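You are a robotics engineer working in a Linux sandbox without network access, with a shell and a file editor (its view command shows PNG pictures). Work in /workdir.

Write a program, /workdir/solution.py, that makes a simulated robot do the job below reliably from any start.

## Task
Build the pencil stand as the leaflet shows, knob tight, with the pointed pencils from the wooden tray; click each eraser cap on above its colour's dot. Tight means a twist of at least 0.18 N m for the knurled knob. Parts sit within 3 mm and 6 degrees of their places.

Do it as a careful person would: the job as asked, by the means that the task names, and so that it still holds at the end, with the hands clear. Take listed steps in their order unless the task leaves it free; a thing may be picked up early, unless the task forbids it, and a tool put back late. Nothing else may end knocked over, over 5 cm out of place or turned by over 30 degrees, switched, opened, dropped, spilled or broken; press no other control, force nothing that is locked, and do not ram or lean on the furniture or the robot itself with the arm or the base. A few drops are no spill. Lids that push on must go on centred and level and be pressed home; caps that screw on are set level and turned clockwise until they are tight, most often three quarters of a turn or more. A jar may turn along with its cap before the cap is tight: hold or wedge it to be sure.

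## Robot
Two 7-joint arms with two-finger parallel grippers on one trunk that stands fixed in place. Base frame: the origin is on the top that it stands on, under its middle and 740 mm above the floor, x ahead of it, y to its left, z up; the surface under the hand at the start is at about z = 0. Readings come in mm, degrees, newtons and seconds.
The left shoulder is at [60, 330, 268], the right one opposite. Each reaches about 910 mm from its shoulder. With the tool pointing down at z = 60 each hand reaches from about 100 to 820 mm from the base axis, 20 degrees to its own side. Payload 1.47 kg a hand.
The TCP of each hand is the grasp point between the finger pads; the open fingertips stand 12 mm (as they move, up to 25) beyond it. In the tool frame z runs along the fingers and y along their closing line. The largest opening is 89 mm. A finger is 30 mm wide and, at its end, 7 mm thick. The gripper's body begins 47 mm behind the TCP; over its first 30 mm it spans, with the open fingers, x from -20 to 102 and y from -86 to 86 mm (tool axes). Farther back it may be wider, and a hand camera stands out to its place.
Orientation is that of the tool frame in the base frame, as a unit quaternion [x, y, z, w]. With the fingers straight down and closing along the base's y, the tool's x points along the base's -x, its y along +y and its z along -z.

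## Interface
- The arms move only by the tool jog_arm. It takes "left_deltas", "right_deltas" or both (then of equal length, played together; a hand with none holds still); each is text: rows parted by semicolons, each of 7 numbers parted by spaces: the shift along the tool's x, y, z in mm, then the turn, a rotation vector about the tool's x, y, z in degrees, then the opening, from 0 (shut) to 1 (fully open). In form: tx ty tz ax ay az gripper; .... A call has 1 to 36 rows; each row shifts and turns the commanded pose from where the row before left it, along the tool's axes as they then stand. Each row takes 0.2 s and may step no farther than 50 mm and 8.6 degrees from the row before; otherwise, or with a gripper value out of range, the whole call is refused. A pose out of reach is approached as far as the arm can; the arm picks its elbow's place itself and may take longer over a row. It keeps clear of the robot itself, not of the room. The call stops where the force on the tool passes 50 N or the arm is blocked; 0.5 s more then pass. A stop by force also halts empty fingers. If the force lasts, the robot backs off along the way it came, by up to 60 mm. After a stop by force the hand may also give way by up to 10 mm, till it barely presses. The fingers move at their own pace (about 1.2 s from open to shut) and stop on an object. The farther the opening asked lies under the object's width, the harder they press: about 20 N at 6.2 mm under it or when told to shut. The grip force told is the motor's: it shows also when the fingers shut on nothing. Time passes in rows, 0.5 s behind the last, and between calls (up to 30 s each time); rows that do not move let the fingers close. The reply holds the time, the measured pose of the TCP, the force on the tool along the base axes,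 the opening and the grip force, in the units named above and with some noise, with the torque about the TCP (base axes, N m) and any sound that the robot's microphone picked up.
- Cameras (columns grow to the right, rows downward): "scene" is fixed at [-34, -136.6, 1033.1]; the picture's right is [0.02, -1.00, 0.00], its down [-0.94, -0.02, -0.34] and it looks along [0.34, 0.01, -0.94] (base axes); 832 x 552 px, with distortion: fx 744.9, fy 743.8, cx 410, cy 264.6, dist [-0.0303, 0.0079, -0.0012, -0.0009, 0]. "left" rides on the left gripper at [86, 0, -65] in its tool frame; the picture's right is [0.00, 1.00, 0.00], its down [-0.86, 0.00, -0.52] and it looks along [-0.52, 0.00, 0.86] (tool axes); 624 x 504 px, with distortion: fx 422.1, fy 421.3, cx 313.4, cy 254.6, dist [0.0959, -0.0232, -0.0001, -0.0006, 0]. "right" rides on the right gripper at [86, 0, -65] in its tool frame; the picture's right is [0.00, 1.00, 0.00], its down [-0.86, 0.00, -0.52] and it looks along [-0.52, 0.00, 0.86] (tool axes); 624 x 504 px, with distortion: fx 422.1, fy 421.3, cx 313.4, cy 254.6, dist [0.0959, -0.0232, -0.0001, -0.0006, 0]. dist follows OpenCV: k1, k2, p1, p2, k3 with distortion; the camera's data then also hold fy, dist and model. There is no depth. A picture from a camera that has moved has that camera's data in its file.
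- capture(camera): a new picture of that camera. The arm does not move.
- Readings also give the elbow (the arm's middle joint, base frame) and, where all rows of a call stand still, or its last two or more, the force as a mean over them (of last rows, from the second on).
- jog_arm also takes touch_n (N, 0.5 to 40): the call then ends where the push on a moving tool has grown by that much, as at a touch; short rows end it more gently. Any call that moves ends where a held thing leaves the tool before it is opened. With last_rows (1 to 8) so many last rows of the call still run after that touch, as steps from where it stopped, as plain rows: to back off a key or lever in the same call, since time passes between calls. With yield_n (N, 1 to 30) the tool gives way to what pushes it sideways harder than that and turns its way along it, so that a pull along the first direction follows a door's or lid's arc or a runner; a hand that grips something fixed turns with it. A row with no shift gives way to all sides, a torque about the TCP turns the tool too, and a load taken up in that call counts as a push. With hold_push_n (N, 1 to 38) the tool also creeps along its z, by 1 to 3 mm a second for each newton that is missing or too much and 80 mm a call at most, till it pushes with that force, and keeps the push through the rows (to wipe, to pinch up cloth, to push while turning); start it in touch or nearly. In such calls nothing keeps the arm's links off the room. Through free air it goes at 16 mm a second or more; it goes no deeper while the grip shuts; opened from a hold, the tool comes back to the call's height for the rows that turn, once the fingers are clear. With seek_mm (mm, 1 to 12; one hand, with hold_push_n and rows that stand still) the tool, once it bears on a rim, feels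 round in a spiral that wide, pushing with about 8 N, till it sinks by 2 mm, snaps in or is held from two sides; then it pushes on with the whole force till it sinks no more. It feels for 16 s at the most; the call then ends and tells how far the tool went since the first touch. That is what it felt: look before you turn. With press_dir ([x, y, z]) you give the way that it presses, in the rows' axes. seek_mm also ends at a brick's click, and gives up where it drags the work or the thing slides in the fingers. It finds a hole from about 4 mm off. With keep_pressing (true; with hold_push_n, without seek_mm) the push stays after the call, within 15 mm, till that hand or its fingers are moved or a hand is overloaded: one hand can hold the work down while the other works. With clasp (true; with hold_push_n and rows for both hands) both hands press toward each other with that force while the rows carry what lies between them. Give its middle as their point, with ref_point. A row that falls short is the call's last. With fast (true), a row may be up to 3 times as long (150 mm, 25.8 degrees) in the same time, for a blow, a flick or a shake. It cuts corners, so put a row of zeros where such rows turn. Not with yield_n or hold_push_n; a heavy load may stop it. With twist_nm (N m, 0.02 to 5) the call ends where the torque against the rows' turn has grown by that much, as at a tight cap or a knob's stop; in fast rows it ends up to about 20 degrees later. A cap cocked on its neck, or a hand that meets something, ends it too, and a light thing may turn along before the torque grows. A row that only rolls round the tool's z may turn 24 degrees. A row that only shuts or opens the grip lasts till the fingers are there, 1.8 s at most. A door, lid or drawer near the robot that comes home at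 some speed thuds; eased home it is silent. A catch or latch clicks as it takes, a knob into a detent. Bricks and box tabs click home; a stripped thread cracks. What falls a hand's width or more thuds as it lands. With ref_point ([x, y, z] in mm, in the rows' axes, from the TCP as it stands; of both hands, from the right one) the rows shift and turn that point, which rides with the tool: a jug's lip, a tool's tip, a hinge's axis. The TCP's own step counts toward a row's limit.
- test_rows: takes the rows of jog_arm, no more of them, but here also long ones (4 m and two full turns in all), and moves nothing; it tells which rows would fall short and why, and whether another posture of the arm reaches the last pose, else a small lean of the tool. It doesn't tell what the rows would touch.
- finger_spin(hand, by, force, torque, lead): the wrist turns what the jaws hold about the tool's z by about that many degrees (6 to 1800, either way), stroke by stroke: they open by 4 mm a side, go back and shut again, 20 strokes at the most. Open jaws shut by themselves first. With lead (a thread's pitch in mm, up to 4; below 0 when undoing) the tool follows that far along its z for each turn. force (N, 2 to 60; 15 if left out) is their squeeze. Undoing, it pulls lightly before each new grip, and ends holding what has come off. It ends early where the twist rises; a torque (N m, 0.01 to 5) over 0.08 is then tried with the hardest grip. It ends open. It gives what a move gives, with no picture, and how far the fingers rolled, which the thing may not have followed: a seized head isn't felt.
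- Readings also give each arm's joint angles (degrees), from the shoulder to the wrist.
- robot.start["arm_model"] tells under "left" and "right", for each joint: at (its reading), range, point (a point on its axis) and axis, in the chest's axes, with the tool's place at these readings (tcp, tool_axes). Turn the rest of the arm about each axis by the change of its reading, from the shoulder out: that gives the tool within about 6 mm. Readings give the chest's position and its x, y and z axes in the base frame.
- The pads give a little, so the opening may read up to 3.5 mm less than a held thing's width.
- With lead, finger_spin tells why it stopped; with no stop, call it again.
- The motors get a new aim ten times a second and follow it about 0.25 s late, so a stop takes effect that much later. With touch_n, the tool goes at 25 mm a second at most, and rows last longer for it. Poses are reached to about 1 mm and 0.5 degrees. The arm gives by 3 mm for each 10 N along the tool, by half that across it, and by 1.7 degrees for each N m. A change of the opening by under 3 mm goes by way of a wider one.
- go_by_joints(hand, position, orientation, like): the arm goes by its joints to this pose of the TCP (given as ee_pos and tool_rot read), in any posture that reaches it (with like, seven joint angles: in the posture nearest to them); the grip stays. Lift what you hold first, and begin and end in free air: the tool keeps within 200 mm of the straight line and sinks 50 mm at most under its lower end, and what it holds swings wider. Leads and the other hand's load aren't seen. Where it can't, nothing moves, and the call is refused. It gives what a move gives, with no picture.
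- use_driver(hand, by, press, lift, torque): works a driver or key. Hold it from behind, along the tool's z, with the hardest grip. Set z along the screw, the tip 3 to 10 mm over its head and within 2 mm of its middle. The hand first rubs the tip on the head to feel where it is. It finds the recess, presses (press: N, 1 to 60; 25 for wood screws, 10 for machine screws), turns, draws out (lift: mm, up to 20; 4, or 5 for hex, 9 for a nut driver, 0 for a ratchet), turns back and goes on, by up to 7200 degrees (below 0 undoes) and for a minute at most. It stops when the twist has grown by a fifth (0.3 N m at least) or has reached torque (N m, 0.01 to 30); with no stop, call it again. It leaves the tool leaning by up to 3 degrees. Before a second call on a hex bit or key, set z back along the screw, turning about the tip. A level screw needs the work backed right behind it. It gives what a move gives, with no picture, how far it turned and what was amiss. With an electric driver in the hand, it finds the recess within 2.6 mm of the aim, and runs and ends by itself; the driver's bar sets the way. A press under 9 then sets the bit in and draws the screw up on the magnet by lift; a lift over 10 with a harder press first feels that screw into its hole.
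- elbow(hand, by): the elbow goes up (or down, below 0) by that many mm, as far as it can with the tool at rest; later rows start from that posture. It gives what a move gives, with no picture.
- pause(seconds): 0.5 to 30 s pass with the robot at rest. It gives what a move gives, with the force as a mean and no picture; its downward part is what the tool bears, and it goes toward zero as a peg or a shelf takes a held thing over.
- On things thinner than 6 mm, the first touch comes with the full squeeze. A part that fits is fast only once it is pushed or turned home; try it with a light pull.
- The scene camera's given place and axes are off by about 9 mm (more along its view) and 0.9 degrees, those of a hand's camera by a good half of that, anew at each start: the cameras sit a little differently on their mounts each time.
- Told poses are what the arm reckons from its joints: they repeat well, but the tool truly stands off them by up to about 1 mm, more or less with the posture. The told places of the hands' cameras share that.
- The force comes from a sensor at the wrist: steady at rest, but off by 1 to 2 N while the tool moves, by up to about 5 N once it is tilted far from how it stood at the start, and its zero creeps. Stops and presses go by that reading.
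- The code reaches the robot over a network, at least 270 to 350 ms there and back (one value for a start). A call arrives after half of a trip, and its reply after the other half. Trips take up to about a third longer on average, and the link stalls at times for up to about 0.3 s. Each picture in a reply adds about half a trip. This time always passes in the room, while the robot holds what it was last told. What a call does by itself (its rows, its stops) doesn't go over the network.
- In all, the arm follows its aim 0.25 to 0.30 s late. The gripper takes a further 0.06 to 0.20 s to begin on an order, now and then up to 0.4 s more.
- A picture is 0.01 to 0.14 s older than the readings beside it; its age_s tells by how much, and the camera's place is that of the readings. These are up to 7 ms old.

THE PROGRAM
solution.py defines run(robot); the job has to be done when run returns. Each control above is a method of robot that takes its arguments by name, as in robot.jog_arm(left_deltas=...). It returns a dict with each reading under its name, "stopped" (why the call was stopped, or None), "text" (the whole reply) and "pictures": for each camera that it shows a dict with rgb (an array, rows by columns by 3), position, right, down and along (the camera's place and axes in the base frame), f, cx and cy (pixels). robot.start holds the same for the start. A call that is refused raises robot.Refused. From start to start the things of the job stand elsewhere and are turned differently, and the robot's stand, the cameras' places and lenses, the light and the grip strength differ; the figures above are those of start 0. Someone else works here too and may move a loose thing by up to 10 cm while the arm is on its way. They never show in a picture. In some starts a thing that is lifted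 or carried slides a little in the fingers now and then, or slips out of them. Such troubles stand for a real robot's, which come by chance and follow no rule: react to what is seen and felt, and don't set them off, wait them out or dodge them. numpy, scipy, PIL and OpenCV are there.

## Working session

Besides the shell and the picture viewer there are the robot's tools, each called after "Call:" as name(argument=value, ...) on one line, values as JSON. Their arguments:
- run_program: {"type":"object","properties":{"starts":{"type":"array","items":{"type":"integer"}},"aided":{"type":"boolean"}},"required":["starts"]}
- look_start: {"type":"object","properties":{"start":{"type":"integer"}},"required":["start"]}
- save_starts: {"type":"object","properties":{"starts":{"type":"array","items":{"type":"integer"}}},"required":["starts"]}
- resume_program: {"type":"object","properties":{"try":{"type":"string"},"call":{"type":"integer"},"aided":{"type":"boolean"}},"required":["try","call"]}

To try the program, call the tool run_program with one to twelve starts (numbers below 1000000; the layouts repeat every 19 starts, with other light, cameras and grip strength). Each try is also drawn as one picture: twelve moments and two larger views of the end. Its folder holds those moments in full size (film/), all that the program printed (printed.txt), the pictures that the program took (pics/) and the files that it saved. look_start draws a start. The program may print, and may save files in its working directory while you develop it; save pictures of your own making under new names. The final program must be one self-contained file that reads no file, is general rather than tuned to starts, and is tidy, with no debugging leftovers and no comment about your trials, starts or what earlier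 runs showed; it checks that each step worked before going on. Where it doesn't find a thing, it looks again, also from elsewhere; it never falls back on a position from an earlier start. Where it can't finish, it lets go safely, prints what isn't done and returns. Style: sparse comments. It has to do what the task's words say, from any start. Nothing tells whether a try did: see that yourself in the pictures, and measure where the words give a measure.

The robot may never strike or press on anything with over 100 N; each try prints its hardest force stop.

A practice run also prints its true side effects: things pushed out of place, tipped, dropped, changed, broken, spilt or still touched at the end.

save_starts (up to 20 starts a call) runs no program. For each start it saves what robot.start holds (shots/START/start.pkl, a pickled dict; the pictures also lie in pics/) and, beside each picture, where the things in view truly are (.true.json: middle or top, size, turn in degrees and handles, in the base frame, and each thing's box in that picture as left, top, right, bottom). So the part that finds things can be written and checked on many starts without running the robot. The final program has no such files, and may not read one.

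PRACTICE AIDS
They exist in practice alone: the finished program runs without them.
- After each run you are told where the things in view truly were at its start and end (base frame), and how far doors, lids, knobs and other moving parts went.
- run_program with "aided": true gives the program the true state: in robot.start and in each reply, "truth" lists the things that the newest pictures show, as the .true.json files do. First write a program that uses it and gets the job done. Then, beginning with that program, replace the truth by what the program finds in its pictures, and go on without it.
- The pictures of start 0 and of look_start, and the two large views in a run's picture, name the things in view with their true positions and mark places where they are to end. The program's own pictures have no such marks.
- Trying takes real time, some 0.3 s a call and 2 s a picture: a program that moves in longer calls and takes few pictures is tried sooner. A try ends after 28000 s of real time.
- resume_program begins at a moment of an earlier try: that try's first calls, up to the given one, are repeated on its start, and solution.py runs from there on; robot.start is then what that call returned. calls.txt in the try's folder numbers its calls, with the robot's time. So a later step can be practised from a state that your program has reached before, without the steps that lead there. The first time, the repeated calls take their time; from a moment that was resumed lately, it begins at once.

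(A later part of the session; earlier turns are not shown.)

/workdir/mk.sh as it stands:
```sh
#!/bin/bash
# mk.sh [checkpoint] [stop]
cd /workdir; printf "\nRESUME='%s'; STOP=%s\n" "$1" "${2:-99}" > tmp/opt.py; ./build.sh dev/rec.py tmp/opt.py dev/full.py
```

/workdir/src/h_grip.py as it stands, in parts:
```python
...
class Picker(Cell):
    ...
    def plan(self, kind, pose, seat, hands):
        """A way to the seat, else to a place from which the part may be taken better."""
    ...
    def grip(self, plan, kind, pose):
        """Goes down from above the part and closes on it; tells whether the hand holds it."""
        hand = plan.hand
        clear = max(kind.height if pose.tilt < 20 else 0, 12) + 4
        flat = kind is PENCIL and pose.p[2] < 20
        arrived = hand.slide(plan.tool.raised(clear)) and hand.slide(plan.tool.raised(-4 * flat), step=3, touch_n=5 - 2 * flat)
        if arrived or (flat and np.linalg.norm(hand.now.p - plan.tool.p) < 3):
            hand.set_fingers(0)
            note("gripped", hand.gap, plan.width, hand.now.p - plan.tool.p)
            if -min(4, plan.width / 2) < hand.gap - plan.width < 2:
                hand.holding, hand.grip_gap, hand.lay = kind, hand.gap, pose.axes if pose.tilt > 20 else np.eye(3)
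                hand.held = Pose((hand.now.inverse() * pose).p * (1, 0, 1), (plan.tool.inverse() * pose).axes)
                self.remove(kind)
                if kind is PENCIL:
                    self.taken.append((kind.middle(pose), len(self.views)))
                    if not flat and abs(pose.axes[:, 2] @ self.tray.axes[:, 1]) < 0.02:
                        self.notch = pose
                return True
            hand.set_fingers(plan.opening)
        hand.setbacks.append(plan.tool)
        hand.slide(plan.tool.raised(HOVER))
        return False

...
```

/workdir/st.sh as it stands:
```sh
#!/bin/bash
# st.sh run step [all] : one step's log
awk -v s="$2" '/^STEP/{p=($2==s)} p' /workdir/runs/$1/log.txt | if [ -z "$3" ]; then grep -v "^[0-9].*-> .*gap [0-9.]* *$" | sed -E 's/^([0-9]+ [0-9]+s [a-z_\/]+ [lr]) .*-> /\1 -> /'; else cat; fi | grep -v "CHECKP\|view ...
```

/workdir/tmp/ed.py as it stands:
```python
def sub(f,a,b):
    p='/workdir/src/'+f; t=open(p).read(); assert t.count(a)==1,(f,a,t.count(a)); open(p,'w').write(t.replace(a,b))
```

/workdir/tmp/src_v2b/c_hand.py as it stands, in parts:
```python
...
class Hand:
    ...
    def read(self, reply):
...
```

```bash
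cd /workdir; python3 sm.py '053*'; W=130 ./st.sh 053_start19019 1 | head -30; W=130 ./st.sh 053_start19019 18 | grep -v TRUE | head -50
```

```text
053_start19019 ['1471'] [1: DROPPED inspectx3] [4: DROPPED inspectx2 grippedx2 surveyx1] [11: surveyx1] [13: surveyx1] [14: topx2] [15: topx2] [16: topx2] [17: topx2] [18: topx2 inspectx2] [19: topx2] => FINISHED real 1314 cpu 84 
STEP 1 socket disc real 0 cpu 1
 # sight socket disc 1 0.01 (([270.17, 57.28, 0. ]), 0.0)
 # sight socket disc 1 0.02 (([272.74, 58.57, 0. ]), 0.0)
 # spot socket disc 1 0.45 (([188.53, 61.14, 14. ]), 0.0)
 # sight socket disc 1 0.3 (([188.57, 62.46, 0. ]), 0.0)
 # propped [189.52 59.55 20.66] 6.46 0.96
 # refined socket disc [189.52 59.55 20.66] 41.01 6.46 0.96
 TRUE socket disc [190.0, 60.0, 21.0] yaw -79.0 tilt 7 err [0.5 0.4 0.3]
 # plan ('right', 'Seat', 0.8)
 # refined socket disc [189.39 59.65 20.54] 41.19 6.46 0.71
 TRUE socket disc [190.0, 60.0, 21.0] yaw -79.0 tilt 7 err [0.6 0.3 0.5]
 # gripped 32.6 34 [0.37 -0.06 -0.37]
 # in hand [-0.05 -0.16 -0.04] shift 0.17 support 0.59 32.6
 TRUE held socket disc [189.0, 60.0, 79.0] yaw -79.0 tilt 7 err [-0.3 0.4 0.2] tool [0.1 -0.5 -0.2] 
 # in hand [0.05 -0.15 -0.16] shift 0.16 support 0.69 32.6
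 TRUE held socket disc [320.0, -94.0, 164.0] yaw -90.0 tilt 0 err [0. 0.2 -0.2] tool [0.2 -0.1 0.1] 
100 253s lower/slide r -> [322.3, -93.1, 144.0] F [-0.2, 1.2, 0.5] Tz 0.05 gap 7.0 stopped in row 11 (right hand): TOUCH
 # DROPPED [322.3 -93.1 144. ] [320.01 -95.41 100.1 ]
 # check socket disc [-0.22 -0.4 -0.89] 0.07 support 0.56 colour 0.99
 TRUE placed socket disc [320.0, -95.0, 28.0] yaw -90.0 tilt 0 err [0.2 0.4 -0.1]
STEP 18 purple cap real 1044 cpu 62
 # top 0.68 0.9 [-0.14 3.08 184. ] 19.47 0.48
 # spot purple cap 4 0.84 (([193.11, 101.23, 13. ]), 0.0)
 # sight purple cap 1 0.53 (([186.45, 106.48, 0. ]), 0.0)
 # refined purple cap [186.09 106.81 12.89] 75.7 0.0 0.46
 # plan ('right', 'Seat', 3.1)
 # sight purple cap 2 0.61 (([189.25, 104.86, 6.3 ]), 89.99999999999999)
 # refined purple cap [179.34 110.93 8.28] -117.23 95.01 0.76
 # plan ('right', 'Seat', 18.3)
 # sight purple cap 2 0.62 (([188.47, 104.84, 6.3 ]), 89.99999999999999)
 # refined purple cap [177.48 111.45 6.47] -118.09 94.43 0.69
615 1362s grip/slide r -> [182.0, 109.6, 25.0] F [0.1, -0.9, 0.9] Tz -0.02 gap 27.5 stopped in row 6 (right hand): TOUCH
 # sight purple cap 1 0.64 (([189. , 104.32, 6.3 ]), 89.99999999999999)
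 # refined purple cap [177.78 110.73 6.66] -118.06 90.0 0.66
 # plan ('right', 'Seat', 35.5)
 # sight purple cap 2 0.66 (([189.48, 104.68, 6.3 ]), 89.99999999999999)
 # refined purple cap [177.75 111.24 5.9 ] -118.26 89.55 0.71
 # gripped 12.5 12.8 [-0.16 -0.08 -0.28]
 # in hand [0.87 0.12 -1.81] shift 0.6 support 0.89 12.5
 # in hand [2.25 0.26 -3.6 ] shift 0.76 support 0.93 12.5
 # top 0.69 0.88 [0.34 2.72 184. ] 18.97 0.42
642 1412s lower/slide r -> [279.2, -50.6, 206.2] F [-0.5, -0.3, 2.9] Tz 0.1 gap 12.5 stopped in row 10 (right hand): TOUCH | heard
 # lowered [0. 0. 0.] [-0.2 -1.69 1.08] False True
 # check purple cap [-0.82 0.33 -1.07] 5.39 support 1.0 colour 1.0
```

```bash
cd /workdir; cat > tmp/e1.py <<'EOF'
exec(open('/workdir/tmp/ed.py').read())
sub('h_grip.py','''        if arrived or (flat and np.linalg.norm(hand.now.p - plan.tool.p) < 3):
''','''        if arrived or np.linalg.norm(hand.now.p - plan.tool.p) < (3 if flat else 1.5):
''')
EOF
python3 tmp/e1.py; ./mk.sh "" 99; df -h /workdir | tail -1
```

```text
/dev/vda        252G   28G   54G  34% /
```

Call:
run_program(starts=[19038,19040,19048,19030,19022,19031,19033,19034,19036,19037,19020,19067])

```text
start 19038: the program ran to its end; ended at 1339 s after 661 calls; force stops 0; side effects: none; picture: runs/054_start19038/film.png
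truly, at the start (base frame, mm): socket disc middle [285.0, 70.0, 14.0], turned -90.0 degrees; brass spacer middle [513.0, 287.0, 13.0], turned 114.0 degrees; guide disc middle [285.0, 210.0, 13.0], turned -90.0 degrees; top collar middle [482.0, -28.0, 10.0], turned -11.0 degrees; pointed pencil middle [325.0, -241.0, 35.0], turned 168.0 degrees; pointed pencil middle [320.0, -272.0, 35.0], turned -12.0 degrees; pointed pencil middle [306.0, -335.0, 35.0], turned 168.0 degrees; pointed pencil middle [298.0, -366.0, 35.0], turned 168.0 degrees; pointed pencil middle [286.0, -429.0, 34.0], turned -12.0 degrees; pointed pencil middle [275.0, -459.0, 35.0], turned 168.0 degrees; knurled knob middle [394.0, 180.0, 13.0], turned 48.0 degrees; small sign middle [119.0, 205.0, 20.0], turned -41.0 degrees; eraser cap middle [528.0, 176.0, 13.0], turned 4.0 degrees; eraser cap middle [479.0, 80.0, 23.0], turned 52.0 degrees; eraser cap middle [388.0, 272.0, 13.0], turned 38.0 degrees; eraser cap middle [365.0, 24.0, 13.0], turned 30.0 degrees
truly, at the end (base frame, mm): socket disc middle [320.0, -95.0, 28.0], turned -90.0 degrees; guide disc middle [320.0, -95.0, 81.0], turned -90.0 degrees; top collar middle [320.0, -96.0, 104.0], turned -26.0 degrees; pointed pencil middle [281.0, -116.0, 113.0], turned -30.0 degrees; pointed pencil middle [321.0, -50.0, 113.0], turned -75.0 degrees; pointed pencil middle [357.0, -72.0, 113.0], turned 165.0 degrees; pointed pencil middle [357.0, -116.0, 113.0], turned 151.0 degrees; pointed pencil middle [322.0, -139.0, 113.0], turned 120.0 degrees; pointed pencil middle [282.0, -72.0, 113.0], turned -61.0 degrees; knurled knob middle [320.0, -95.0, 126.0], turned 15.0 degrees; small sign middle [320.0, -95.0, 150.0], turned -90.0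 degrees; eraser cap middle [324.0, -138.0, 210.0], turned -90.0 degrees; eraser cap middle [357.0, -115.0, 210.0], turned 90.0 degrees; eraser cap middle [356.0, -71.0, 210.0], turned -90.0 degrees; eraser cap middle [322.0, -49.0, 210.0], turned 90.0 degrees; eraser cap middle [282.0, -70.0, 210.0], turned 90.0 degrees
undone []

start 19040: the program ran to its end; ended at 1357 s after 647 calls; force stops 0; side effects: none; picture: runs/054_start19040/film.png
truly, at the start (base frame, mm): socket disc middle [285.0, 270.0, 14.0], turned -90.0 degrees; brass spacer middle [454.0, -17.0, 13.0], turned -111.0 degrees; guide disc middle [323.0, 418.0, 13.0], turned -166.0 degrees; top collar middle [594.0, 411.0, 10.0], turned -92.0 degrees; pointed pencil middle [267.0, -32.0, 35.0], turned 169.0 degrees; pointed pencil middle [263.0, -64.0, 35.0], turned -11.0 degrees; pointed pencil middle [250.0, -126.0, 35.0], turned 169.0 degrees; pointed pencil middle [242.0, -158.0, 35.0], turned 169.0 degrees; pointed pencil middle [232.0, -221.0, 34.0], turned -11.0 degrees; pointed pencil middle [222.0, -251.0, 35.0], turned 169.0 degrees; knurled knob middle [397.0, -21.0, 13.0], turned 92.0 degrees; small sign middle [141.0, 110.0, 20.0], turned 171.0 degrees; eraser cap middle [422.0, 168.0, 13.0], turned 79.0 degrees; eraser cap middle [507.0, 397.0, 13.0], turned -58.0 degrees; eraser cap middle [481.0, 167.0, 13.0], turned -174.0 degrees; eraser cap middle [377.0, 279.0, 13.0], turned 106.0 degrees
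truly, at the end (base frame, mm): socket disc middle [320.0, 106.0, 28.0], turned -30.0 degrees; guide disc middle [320.0, 105.0, 81.0], turned 150.0 degrees; top collar middle [320.0, 105.0, 104.0], turned -152.0 degrees; pointed pencil middle [321.0, 60.0, 113.0], turned 136.0 degrees; pointed pencil middle [282.0, 128.0, 113.0], turned 119.0 degrees; pointed pencil middle [357.0, 83.0, 113.0], turned 134.0 degrees; pointed pencil middle [319.0, 150.0, 113.0], turned 14.0 degrees; pointed pencil middle [359.0, 127.0, 113.0], turned 165.0 degrees; pointed pencil middle [281.0, 82.0, 113.0], turned 30.0 degrees; knurled knob middle [320.0, 105.0, 126.0], turned 78.0 degrees; small sign middle [320.0, 105.0, 150.0], turned -90.0 degrees; eraser cap middle [322.0, 59.0, 210.0], turned 91.0 degrees; eraser cap middle [356.0, 83.0, 210.0], turned -89.0 degrees; eraser cap middle [361.0, 126.0, 210.0], turned -90.0 degrees; eraser cap middle [317.0, 151.0, 210.0], turned -90.0 degrees; eraser cap middle [283.0, 129.0, 210.0], turned 90.0 degrees
undone []

start 19048: the program ran to its end; ended at 1342 s after 645 calls; force stops 0; side effects: none; picture: runs/054_start19048/film.png
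truly, at the start (base frame, mm): socket disc middle [290.0, 61.0, 14.0], turned -89.0 degrees; brass spacer middle [482.0, -96.0, 13.0], turned 153.0 degrees; guide disc middle [110.0, 144.0, 13.0], turned -82.0 degrees; top collar middle [564.0, 222.0, 10.0], turned 84.0 degrees; pointed pencil middle [266.0, -294.0, 35.0], turned -161.0 degrees; pointed pencil middle [279.0, -324.0, 35.0], turned 19.0 degrees; pointed pencil middle [299.0, -384.0, 35.0], turned -161.0 degrees; pointed pencil middle [308.0, -415.0, 35.0], turned -161.0 degrees; pointed pencil middle [331.0, -475.0, 34.0], turned 19.0 degrees; pointed pencil middle [338.0, -506.0, 35.0], turned -161.0 degrees; knurled knob middle [355.0, 170.0, 13.0], turned 102.0 degrees; eraser cap middle [429.0, -158.0, 13.0], turned 116.0 degrees; eraser cap middle [285.0, 156.0, 13.0], turned -168.0 degrees; eraser cap middle [546.0, 146.0, 13.0], turned -75.0 degrees; eraser cap middle [360.0, -221.0, 13.0], turned 170.0 degrees; eraser cap middle [386.0, 17.0, 13.0], turned -15.0 degrees
truly, at the end (base frame, mm): socket disc middle [320.0, -95.0, 28.0], turned -90.0 degrees; guide disc middle [320.0, -95.0, 81.0], turned -30.0 degrees; top collar middle [320.0, -95.0, 104.0], turned 40.0 degrees; pointed pencil middle [281.0, -117.0, 113.0], turned -30.0 degrees; pointed pencil middle [320.0, -138.0, 113.0], turned 119.0 degrees; pointed pencil middle [360.0, -116.0, 113.0], turned 149.0 degrees; pointed pencil middle [321.0, -50.0, 113.0], turned -76.0 degrees; pointed pencil middle [281.0, -72.0, 113.0], turned -61.0 degrees; pointed pencil middle [359.0, -72.0, 113.0], turned -135.0 degrees; knurled knob middle [320.0, -95.0, 126.0], turned 50.0 degrees; small sign middle [320.0, -95.0, 150.0], turned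 91.0 degrees; eraser cap middle [319.0, -137.0, 210.0], turned 90.0 degrees; eraser cap middle [361.0, -115.0, 210.0], turned 91.0 degrees; eraser cap middle [362.0, -70.0, 210.0], turned -90.0 degrees; eraser cap middle [322.0, -49.0, 210.0], turned -89.0 degrees; eraser cap middle [281.0, -72.0, 210.0], turned -91.0 degrees
undone []

start 19030: the program ran to its end; ended at 1265 s after 634 calls; force stops 0; side effects: none; picture: runs/054_start19030/film.png
truly, at the start (base frame, mm): socket disc middle [217.0, 369.0, 14.0], turned -9.0 degrees; brass spacer middle [466.0, 614.0, 13.0], turned 3.0 degrees; guide disc middle [62.0, 539.0, 13.0], turned -82.0 degrees; top collar middle [595.0, 447.0, 10.0], turned 132.0 degrees; pointed pencil middle [335.0, 46.0, 35.0], turned 170.0 degrees; pointed pencil middle [331.0, 14.0, 35.0], turned -10.0 degrees; pointed pencil middle [319.0, -49.0, 35.0], turned 170.0 degrees; pointed pencil middle [312.0, -80.0, 35.0], turned 170.0 degrees; pointed pencil middle [303.0, -143.0, 34.0], turned -10.0 degrees; pointed pencil middle [293.0, -174.0, 35.0], turned 170.0 degrees; knurled knob middle [551.0, 533.0, 13.0], turned 98.0 degrees; small sign middle [408.0, 172.0, 20.0], turned 170.0 degrees; eraser cap middle [490.0, 414.0, 13.0], turned 79.0 degrees; eraser cap middle [466.0, 547.0, 13.0], turned -173.0 degrees; eraser cap middle [307.0, 452.0, 13.0], turned 56.0 degrees; eraser cap middle [143.0, 215.0, 13.0], turned 131.0 degrees
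truly, at the end (base frame, mm): socket disc middle [270.0, 205.0, 28.0], turned -90.0 degrees; guide disc middle [270.0, 205.0, 81.0], turned 150.0 degrees; top collar middle [271.0, 205.0, 104.0], turned 42.0 degrees; pointed pencil middle [231.0, 184.0, 113.0], turned 120.0 degrees; pointed pencil middle [310.0, 182.0, 113.0], turned 150.0 degrees; pointed pencil middle [233.0, 226.0, 113.0], turned 120.0 degrees; pointed pencil middle [270.0, 251.0, 113.0], turned 149.0 degrees; pointed pencil middle [310.0, 226.0, 113.0], turned 150.0 degrees; pointed pencil middle [271.0, 160.0, 113.0], turned 134.0 degrees; knurled knob middle [270.0, 205.0, 126.0], turned 26.0 degrees; small sign middle [270.0, 205.0, 150.0], turned -90.0 degrees; eraser cap middle [273.0, 158.0, 210.0], turned -88.0 degrees; eraser cap middle [312.0, 180.0, 210.0], turned 92.0 degrees; eraser cap middle [312.0, 225.0, 210.0], turned 93.0 degrees; eraser cap middle [270.0, 253.0, 210.0], turned -93.0 degrees; eraser cap middle [234.0, 224.0, 210.0], turned 116.0 degrees
undone []

start 19022: the program ran to its end; ended at 1646 s after 815 calls; force stops 0; side effects: none; picture: runs/054_start19022/film.png
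truly, at the start (base frame, mm): socket disc middle [292.0, 375.0, 14.0], turned 177.0 degrees; brass spacer middle [284.0, 282.0, 13.0], turned 16.0 degrees; guide disc middle [71.0, 459.0, 13.0], turned 108.0 degrees; top collar middle [507.0, 497.0, 10.0], turned 122.0 degrees; pointed pencil middle [346.0, -29.0, 35.0], turned 164.0 degrees; pointed pencil middle [340.0, -60.0, 35.0], turned -16.0 degrees; pointed pencil middle [321.0, -121.0, 35.0], turned 164.0 degrees; pointed pencil middle [311.0, -152.0, 35.0], turned 164.0 degrees; pointed pencil middle [295.0, -214.0, 34.0], turned -16.0 degrees; pointed pencil middle [283.0, -243.0, 35.0], turned 164.0 degrees; knurled knob middle [583.0, 420.0, 13.0], turned 160.0 degrees; small sign middle [247.0, 520.0, 20.0], turned 103.0 degrees; eraser cap middle [315.0, 511.0, 13.0], turned 56.0 degrees; eraser cap middle [456.0, 325.0, 13.0], turned 49.0 degrees; eraser cap middle [384.0, 395.0, 13.0], turned -109.0 degrees; eraser cap middle [527.0, 453.0, 13.0], turned -83.0 degrees
truly, at the end (base frame, mm): socket disc middle [270.0, 155.0, 28.0], turned 90.0 degrees; guide disc middle [270.0, 155.0, 81.0], turned -30.0 degrees; top collar middle [270.0, 154.0, 104.0], turned 107.0 degrees; pointed pencil middle [271.0, 112.0, 113.0], turned 122.0 degrees; pointed pencil middle [270.0, 197.0, 113.0], turned 149.0 degrees; pointed pencil middle [231.0, 134.0, 113.0], turned 119.0 degrees; pointed pencil middle [310.0, 177.0, 113.0], turned 149.0 degrees; pointed pencil middle [232.0, 178.0, 113.0], turned 104.0 degrees; pointed pencil middle [309.0, 133.0, 113.0], turned 165.0 degrees; knurled knob middle [270.0, 155.0, 126.0], turned -5.0 degrees; small sign middle [270.0, 155.0, 150.0], turned -90.0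 degrees; eraser cap middle [273.0, 113.0, 210.0], turned 90.0 degrees; eraser cap middle [456.0, 325.0, 13.0], turned 49.0 degrees; eraser cap middle [311.0, 176.0, 210.0], turned -93.0 degrees; eraser cap middle [270.0, 196.0, 210.0], turned -90.0 degrees; eraser cap middle [232.0, 180.0, 210.0], turned 92.0 degrees
Trouble: the orange cap couldn't be gripped.
Trouble: the orange cap couldn't be gripped.
undone ['orange cap']

start 19031: the program ran to its end; ended at 1246 s after 630 calls; force stops 0; side effects: none; picture: runs/054_start19031/film.png
truly, at the start (base frame, mm): socket disc middle [219.0, 372.0, 14.0], turned 177.0 degrees; brass spacer middle [652.0, 489.0, 13.0], turned 151.0 degrees; guide disc middle [285.0, 510.0, 13.0], turned -90.0 degrees; top collar middle [441.0, 232.0, 10.0], turned 16.0 degrees; pointed pencil middle [289.0, 34.0, 35.0], turned 153.0 degrees; pointed pencil middle [276.0, 5.0, 35.0], turned -27.0 degrees; pointed pencil middle [247.0, -52.0, 35.0], turned 153.0 degrees; pointed pencil middle [231.0, -80.0, 35.0], turned 153.0 degrees; pointed pencil middle [204.0, -138.0, 34.0], turned -27.0 degrees; pointed pencil middle [186.0, -165.0, 35.0], turned 153.0 degrees; knurled knob middle [483.0, 163.0, 13.0], turned 124.0 degrees; small sign middle [116.0, 509.0, 20.0], turned -152.0 degrees; eraser cap middle [422.0, 418.0, 13.0], turned -118.0 degrees; eraser cap middle [510.0, 590.0, 13.0], turned -162.0 degrees; eraser cap middle [348.0, 328.0, 13.0], turned -164.0 degrees; eraser cap middle [168.0, 481.0, 13.0], turned 37.0 degrees
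truly, at the end (base frame, mm): socket disc middle [320.0, 205.0, 28.0], turned 150.0 degrees; guide disc middle [320.0, 205.0, 81.0], turned -150.0 degrees; top collar middle [320.0, 205.0, 104.0], turned 1.0 degrees; pointed pencil middle [358.0, 226.0, 113.0], turned 88.0 degrees; pointed pencil middle [283.0, 226.0, 113.0], turned 75.0 degrees; pointed pencil middle [322.0, 249.0, 113.0], turned -121.0 degrees; pointed pencil middle [359.0, 182.0, 113.0], turned 149.0 degrees; pointed pencil middle [283.0, 181.0, 113.0], turned 119.0 degrees; pointed pencil middle [320.0, 159.0, 113.0], turned 134.0 degrees; knurled knob middle [320.0, 205.0, 126.0], turned 98.0 degrees; small sign middle [320.0, 205.0, 150.0], turned 90.0 degrees; eraser cap middle [320.0, 158.0, 210.0], turned -89.0 degrees; eraser cap middle [361.0, 181.0, 210.0], turned 91.0 degrees; eraser cap middle [359.0, 225.0, 210.0], turned 112.0 degrees; eraser cap middle [323.0, 248.0, 210.0], turned -89.0 degrees; eraser cap middle [285.0, 226.0, 210.0], turned -91.0 degrees
undone []

start 19033: the program ran to its end; ended at 1166 s after 590 calls; force stops 0; side effects: none; picture: runs/054_start19033/film.png
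truly, at the start (base frame, mm): socket disc middle [330.0, 459.0, 14.0], turned -97.0 degrees; brass spacer middle [387.0, 575.0, 13.0], turned -91.0 degrees; guide disc middle [282.0, 607.0, 13.0], turned -87.0 degrees; top collar middle [444.0, 368.0, 10.0], turned 40.0 degrees; pointed pencil middle [202.0, 142.0, 35.0], turned -176.0 degrees; pointed pencil middle [206.0, 111.0, 35.0], turned 4.0 degrees; pointed pencil middle [210.0, 47.0, 35.0], turned -176.0 degrees; pointed pencil middle [211.0, 15.0, 35.0], turned -176.0 degrees; pointed pencil middle [217.0, -49.0, 34.0], turned 4.0 degrees; pointed pencil middle [215.0, -81.0, 35.0], turned -176.0 degrees; knurled knob middle [465.0, 742.0, 13.0], turned -110.0 degrees; small sign middle [588.0, 611.0, 20.0], turned 24.0 degrees; eraser cap middle [164.0, 503.0, 13.0], turned -49.0 degrees; eraser cap middle [428.0, 500.0, 13.0], turned -99.0 degrees; eraser cap middle [388.0, 631.0, 13.0], turned 19.0 degrees; eraser cap middle [534.0, 486.0, 13.0], turned -159.0 degrees
truly, at the end (base frame, mm): socket disc middle [320.0, 305.0, 28.0], turned -90.0 degrees; guide disc middle [320.0, 305.0, 81.0], turned -150.0 degrees; top collar middle [320.0, 305.0, 104.0], turned 10.0 degrees; pointed pencil middle [280.0, 284.0, 113.0], turned 165.0 degrees; pointed pencil middle [321.0, 262.0, 113.0], turned 76.0 degrees; pointed pencil middle [358.0, 285.0, 113.0], turned 165.0 degrees; pointed pencil middle [321.0, 350.0, 113.0], turned 180.0 degrees; pointed pencil middle [357.0, 328.0, 113.0], turned 180.0 degrees; pointed pencil middle [280.0, 327.0, 113.0], turned 135.0 degrees; knurled knob middle [320.0, 305.0, 126.0], turned -174.0 degrees; small sign middle [320.0, 305.0, 150.0], turned -90.0 degrees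; eraser cap middle [322.0, 262.0, 210.0], turned -89.0 degrees; eraser cap middle [358.0, 286.0, 210.0], turned -89.0 degrees; eraser cap middle [355.0, 330.0, 210.0], turned -91.0 degrees; eraser cap middle [323.0, 350.0, 210.0], turned 90.0 degrees; eraser cap middle [279.0, 327.0, 210.0], turned 89.0 degrees
undone []

start 19034: the program ran to its end; ended at 1367 s after 638 calls; force stops 0; side effects: none; picture: runs/054_start19034/film.png
truly, at the start (base frame, mm): socket disc middle [285.0, 270.0, 14.0], turned -90.0 degrees; brass spacer middle [93.0, 171.0, 13.0], turned 45.0 degrees; guide disc middle [191.0, 441.0, 13.0], turned -30.0 degrees; top collar middle [468.0, 502.0, 10.0], turned 107.0 degrees; pointed pencil middle [355.0, -53.0, 35.0], turned 159.0 degrees; pointed pencil middle [345.0, -83.0, 35.0], turned -21.0 degrees; pointed pencil middle [322.0, -143.0, 35.0], turned 159.0 degrees; pointed pencil middle [309.0, -172.0, 35.0], turned 159.0 degrees; pointed pencil middle [288.0, -233.0, 34.0], turned -21.0 degrees; pointed pencil middle [273.0, -261.0, 35.0], turned 159.0 degrees; knurled knob middle [381.0, 440.0, 13.0], turned -80.0 degrees; small sign middle [642.0, 427.0, 20.0], turned 100.0 degrees; eraser cap middle [458.0, 136.0, 13.0], turned 28.0 degrees; eraser cap middle [485.0, 173.0, 13.0], turned -60.0 degrees; eraser cap middle [212.0, 157.0, 13.0], turned -164.0 degrees; eraser cap middle [433.0, 241.0, 13.0], turned -95.0 degrees
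truly, at the end (base frame, mm): socket disc middle [320.0, 105.0, 28.0], turned -30.0 degrees; guide disc middle [320.0, 105.0, 81.0], turned -90.0 degrees; top collar middle [320.0, 104.0, 104.0], turned 30.0 degrees; pointed pencil middle [282.0, 84.0, 113.0], turned 71.0 degrees; pointed pencil middle [321.0, 148.0, 113.0], turned -107.0 degrees; pointed pencil middle [356.0, 127.0, 113.0], turned 103.0 degrees; pointed pencil middle [358.0, 81.0, 113.0], turned 102.0 degrees; pointed pencil middle [320.0, 62.0, 113.0], turned 89.0 degrees; pointed pencil middle [283.0, 126.0, 113.0], turned 89.0 degrees; knurled knob middle [320.0, 105.0, 126.0], turned -156.0 degrees; small sign middle [320.0, 105.0, 150.0], turned -91.0 degrees; eraser cap middle [320.0, 63.0, 210.0], turned 92.0 degrees; eraser cap middle [360.0, 79.0, 210.0], turned 89.0 degrees; eraser cap middle [354.0, 127.0, 210.0], turned 90.0 degrees; eraser cap middle [321.0, 146.0, 210.0], turned -89.0 degrees; eraser cap middle [283.0, 124.0, 210.0], turned 91.0 degrees
undone []

start 19036: the program ran to its end; ended at 1400 s after 679 calls; force stops 0; side effects: none; picture: runs/054_start19036/film.png
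truly, at the start (base frame, mm): socket disc middle [232.0, 107.0, 14.0], turned -90.0 degrees; brass spacer middle [364.0, 326.0, 13.0], turned 95.0 degrees; guide disc middle [101.0, 201.0, 13.0], turned -90.0 degrees; top collar middle [137.0, 63.0, 10.0], turned -168.0 degrees; pointed pencil middle [344.0, -177.0, 35.0], turned 177.0 degrees; pointed pencil middle [344.0, -209.0, 35.0], turned -3.0 degrees; pointed pencil middle [340.0, -273.0, 35.0], turned 177.0 degrees; pointed pencil middle [338.0, -304.0, 35.0], turned 177.0 degrees; pointed pencil middle [337.0, -368.0, 34.0], turned -3.0 degrees; pointed pencil middle [331.0, -400.0, 35.0], turned 177.0 degrees; knurled knob middle [336.0, 166.0, 13.0], turned -7.0 degrees; small sign middle [535.0, 197.0, 20.0], turned 77.0 degrees; eraser cap middle [20.0, 181.0, 13.0], turned 131.0 degrees; eraser cap middle [365.0, 232.0, 13.0], turned -38.0 degrees; eraser cap middle [424.0, -20.0, 13.0], turned 153.0 degrees; eraser cap middle [444.0, -69.0, 13.0], turned 144.0 degrees
truly, at the end (base frame, mm): socket disc middle [270.0, -45.0, 28.0], turned -90.0 degrees; guide disc middle [270.0, -45.0, 81.0], turned -90.0 degrees; top collar middle [271.0, -45.0, 104.0], turned 177.0 degrees; pointed pencil middle [269.0, -2.0, 113.0], turned -136.0 degrees; pointed pencil middle [307.0, -23.0, 113.0], turned -135.0 degrees; pointed pencil middle [308.0, -66.0, 113.0], turned 119.0 degrees; pointed pencil middle [231.0, -22.0, 113.0], turned -90.0 degrees; pointed pencil middle [231.0, -67.0, 113.0], turned 15.0 degrees; pointed pencil middle [269.0, -88.0, 113.0], turned 120.0 degrees; knurled knob middle [270.0, -45.0, 126.0], turned -29.0 degrees; small sign middle [270.0, -45.0, 150.0], turned 90.0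 degrees; eraser cap middle [268.0, -86.0, 210.0], turned -91.0 degrees; eraser cap middle [308.0, -64.0, 210.0], turned -90.0 degrees; eraser cap middle [305.0, -23.0, 210.0], turned -89.0 degrees; eraser cap middle [268.0, -4.0, 210.0], turned -89.0 degrees; eraser cap middle [229.0, -20.0, 210.0], turned 90.0 degrees
undone []

start 19037: the program ran to its end; ended at 1289 s after 639 calls; force stops 0; side effects: none; picture: runs/054_start19037/film.png
truly, at the start (base frame, mm): socket disc middle [290.0, 159.0, 14.0], turned -3.0 degrees; brass spacer middle [535.0, 395.0, 13.0], turned 163.0 degrees; guide disc middle [281.0, 317.0, 13.0], turned -90.0 degrees; top collar middle [406.0, 208.0, 10.0], turned 20.0 degrees; pointed pencil middle [354.0, -188.0, 35.0], turned 171.0 degrees; pointed pencil middle [351.0, -220.0, 35.0], turned -9.0 degrees; pointed pencil middle [340.0, -283.0, 35.0], turned 171.0 degrees; pointed pencil middle [334.0, -314.0, 35.0], turned 171.0 degrees; pointed pencil middle [326.0, -378.0, 34.0], turned -9.0 degrees; pointed pencil middle [317.0, -409.0, 35.0], turned 171.0 degrees; knurled knob middle [413.0, 144.0, 13.0], turned -99.0 degrees; small sign middle [375.0, 364.0, 20.0], turned -2.0 degrees; eraser cap middle [178.0, 289.0, 13.0], turned 116.0 degrees; eraser cap middle [444.0, 332.0, 13.0], turned -69.0 degrees; eraser cap middle [436.0, 17.0, 13.0], turned 171.0 degrees; eraser cap middle [561.0, 313.0, 13.0], turned 144.0 degrees
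truly, at the end (base frame, mm): socket disc middle [320.0, 5.0, 28.0], turned 30.0 degrees; guide disc middle [320.0, 5.0, 81.0], turned -90.0 degrees; top collar middle [320.0, 5.0, 104.0], turned 6.0 degrees; pointed pencil middle [357.0, 27.0, 113.0], turned -179.0 degrees; pointed pencil middle [323.0, 49.0, 113.0], turned 1.0 degrees; pointed pencil middle [358.0, -16.0, 113.0], turned 165.0 degrees; pointed pencil middle [282.0, 26.0, 113.0], turned 105.0 degrees; pointed pencil middle [319.0, -38.0, 113.0], turned 120.0 degrees; pointed pencil middle [283.0, -17.0, 113.0], turned 15.0 degrees; knurled knob middle [320.0, 5.0, 126.0], turned -125.0 degrees; small sign middle [320.0, 5.0, 150.0], turned -90.0 degrees; eraser cap middle [318.0, -37.0, 210.0], turned 90.0 degrees; eraser cap middle [359.0, -14.0, 210.0], turned -90.0 degrees; eraser cap middle [356.0, 28.0, 210.0], turned 92.0 degrees; eraser cap middle [326.0, 49.0, 210.0], turned 92.0 degrees; eraser cap middle [281.0, 25.0, 210.0], turned -89.0 degrees
undone []

start 19020: the program ran to its end; ended at 1309 s after 637 calls; force stops 0; side effects: none; picture: runs/054_start19020/film.png
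truly, at the start (base frame, mm): socket disc middle [199.0, -188.0, 14.0], turned -85.0 degrees; brass spacer middle [268.0, -38.0, 13.0], turned 79.0 degrees; guide disc middle [39.0, -147.0, 13.0], turned 23.0 degrees; top collar middle [429.0, -321.0, 10.0], turned 108.0 degrees; pointed pencil middle [288.0, -534.0, 35.0], turned 160.0 degrees; pointed pencil middle [280.0, -565.0, 35.0], turned -20.0 degrees; pointed pencil middle [258.0, -625.0, 35.0], turned 160.0 degrees; pointed pencil middle [246.0, -655.0, 35.0], turned 160.0 degrees; pointed pencil middle [227.0, -716.0, 34.0], turned -20.0 degrees; pointed pencil middle [212.0, -745.0, 35.0], turned 160.0 degrees; knurled knob middle [364.0, 62.0, 13.0], turned 65.0 degrees; small sign middle [320.0, -44.0, 20.0], turned 57.0 degrees; eraser cap middle [543.0, -145.0, 13.0], turned -70.0 degrees; eraser cap middle [552.0, -91.0, 13.0], turned 89.0 degrees; eraser cap middle [384.0, -242.0, 13.0], turned 93.0 degrees; eraser cap middle [483.0, 64.0, 13.0], turned 98.0 degrees
truly, at the end (base frame, mm): socket disc middle [270.0, -345.0, 28.0], turned -150.0 degrees; guide disc middle [270.0, -345.0, 81.0], turned -30.0 degrees; top collar middle [270.0, -345.0, 104.0], turned 123.0 degrees; pointed pencil middle [232.0, -324.0, 113.0], turned -75.0 degrees; pointed pencil middle [271.0, -390.0, 113.0], turned 76.0 degrees; pointed pencil middle [310.0, -322.0, 113.0], turned -90.0 degrees; pointed pencil middle [272.0, -300.0, 113.0], turned -74.0 degrees; pointed pencil middle [309.0, -368.0, 113.0], turned 165.0 degrees; pointed pencil middle [234.0, -368.0, 113.0], turned -119.0 degrees; knurled knob middle [270.0, -345.0, 126.0], turned -1.0 degrees; small sign middle [270.0, -345.0, 150.0],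 turned -89.0 degrees; eraser cap middle [273.0, -392.0, 210.0], turned -91.0 degrees; eraser cap middle [311.0, -369.0, 210.0], turned 92.0 degrees; eraser cap middle [312.0, -321.0, 210.0], turned 91.0 degrees; eraser cap middle [274.0, -298.0, 210.0], turned 66.0 degrees; blunt pencil middle [232.0, -684.0, 35.0], turned -22.0 degrees
undone []

start 19067: the program ran to its end; ended at 1427 s after 664 calls; force stops 0; side effects: none; picture: runs/054_start19067/film.png
truly, at the start (base frame, mm): socket disc middle [290.0, 61.0, 14.0], turned -89.0 degrees; brass spacer middle [482.0, -96.0, 13.0], turned 153.0 degrees; guide disc middle [110.0, 144.0, 13.0], turned -82.0 degrees; top collar middle [564.0, 222.0, 10.0], turned 84.0 degrees; pointed pencil middle [266.0, -294.0, 35.0], turned -161.0 degrees; pointed pencil middle [279.0, -324.0, 35.0], turned 19.0 degrees; pointed pencil middle [299.0, -384.0, 35.0], turned -161.0 degrees; pointed pencil middle [308.0, -415.0, 35.0], turned -161.0 degrees; pointed pencil middle [331.0, -475.0, 34.0], turned 19.0 degrees; pointed pencil middle [338.0, -506.0, 35.0], turned -161.0 degrees; knurled knob middle [355.0, 170.0, 13.0], turned 102.0 degrees; small sign middle [560.0, 328.0, 20.0], turned 102.0 degrees; eraser cap middle [429.0, -158.0, 13.0], turned 116.0 degrees; eraser cap middle [285.0, 156.0, 13.0], turned -168.0 degrees; eraser cap middle [546.0, 146.0, 13.0], turned -75.0 degrees; eraser cap middle [360.0, -221.0, 13.0], turned 170.0 degrees
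truly, at the end (base frame, mm): socket disc middle [320.0, -95.0, 28.0], turned -91.0 degrees; guide disc middle [320.0, -95.0, 81.0], turned -31.0 degrees; top collar middle [320.0, -95.0, 104.0], turned 35.0 degrees; pointed pencil middle [280.0, -116.0, 113.0], turned -31.0 degrees; pointed pencil middle [319.0, -138.0, 113.0], turned 120.0 degrees; pointed pencil middle [357.0, -73.0, 113.0], turned 165.0 degrees; pointed pencil middle [283.0, -73.0, 113.0], turned -61.0 degrees; pointed pencil middle [319.0, -51.0, 113.0], turned -74.0 degrees; pointed pencil middle [356.0, -117.0, 113.0], turned 180.0 degrees; knurled knob middle [320.0, -95.0, 126.0], turned 38.0 degrees; small sign middle [320.0, -95.0, 150.0], turned 89.0 degrees; eraser cap middle [318.0, -136.0, 210.0], turned 90.0 degrees; eraser cap middle [355.0, -117.0, 210.0], turned 91.0 degrees; eraser cap middle [355.0, -72.0, 210.0], turned -89.0 degrees; eraser cap middle [317.0, -51.0, 210.0], turned 92.0 degrees; eraser cap middle [284.0, -73.0, 210.0], turned -91.0 degrees
undone []
```

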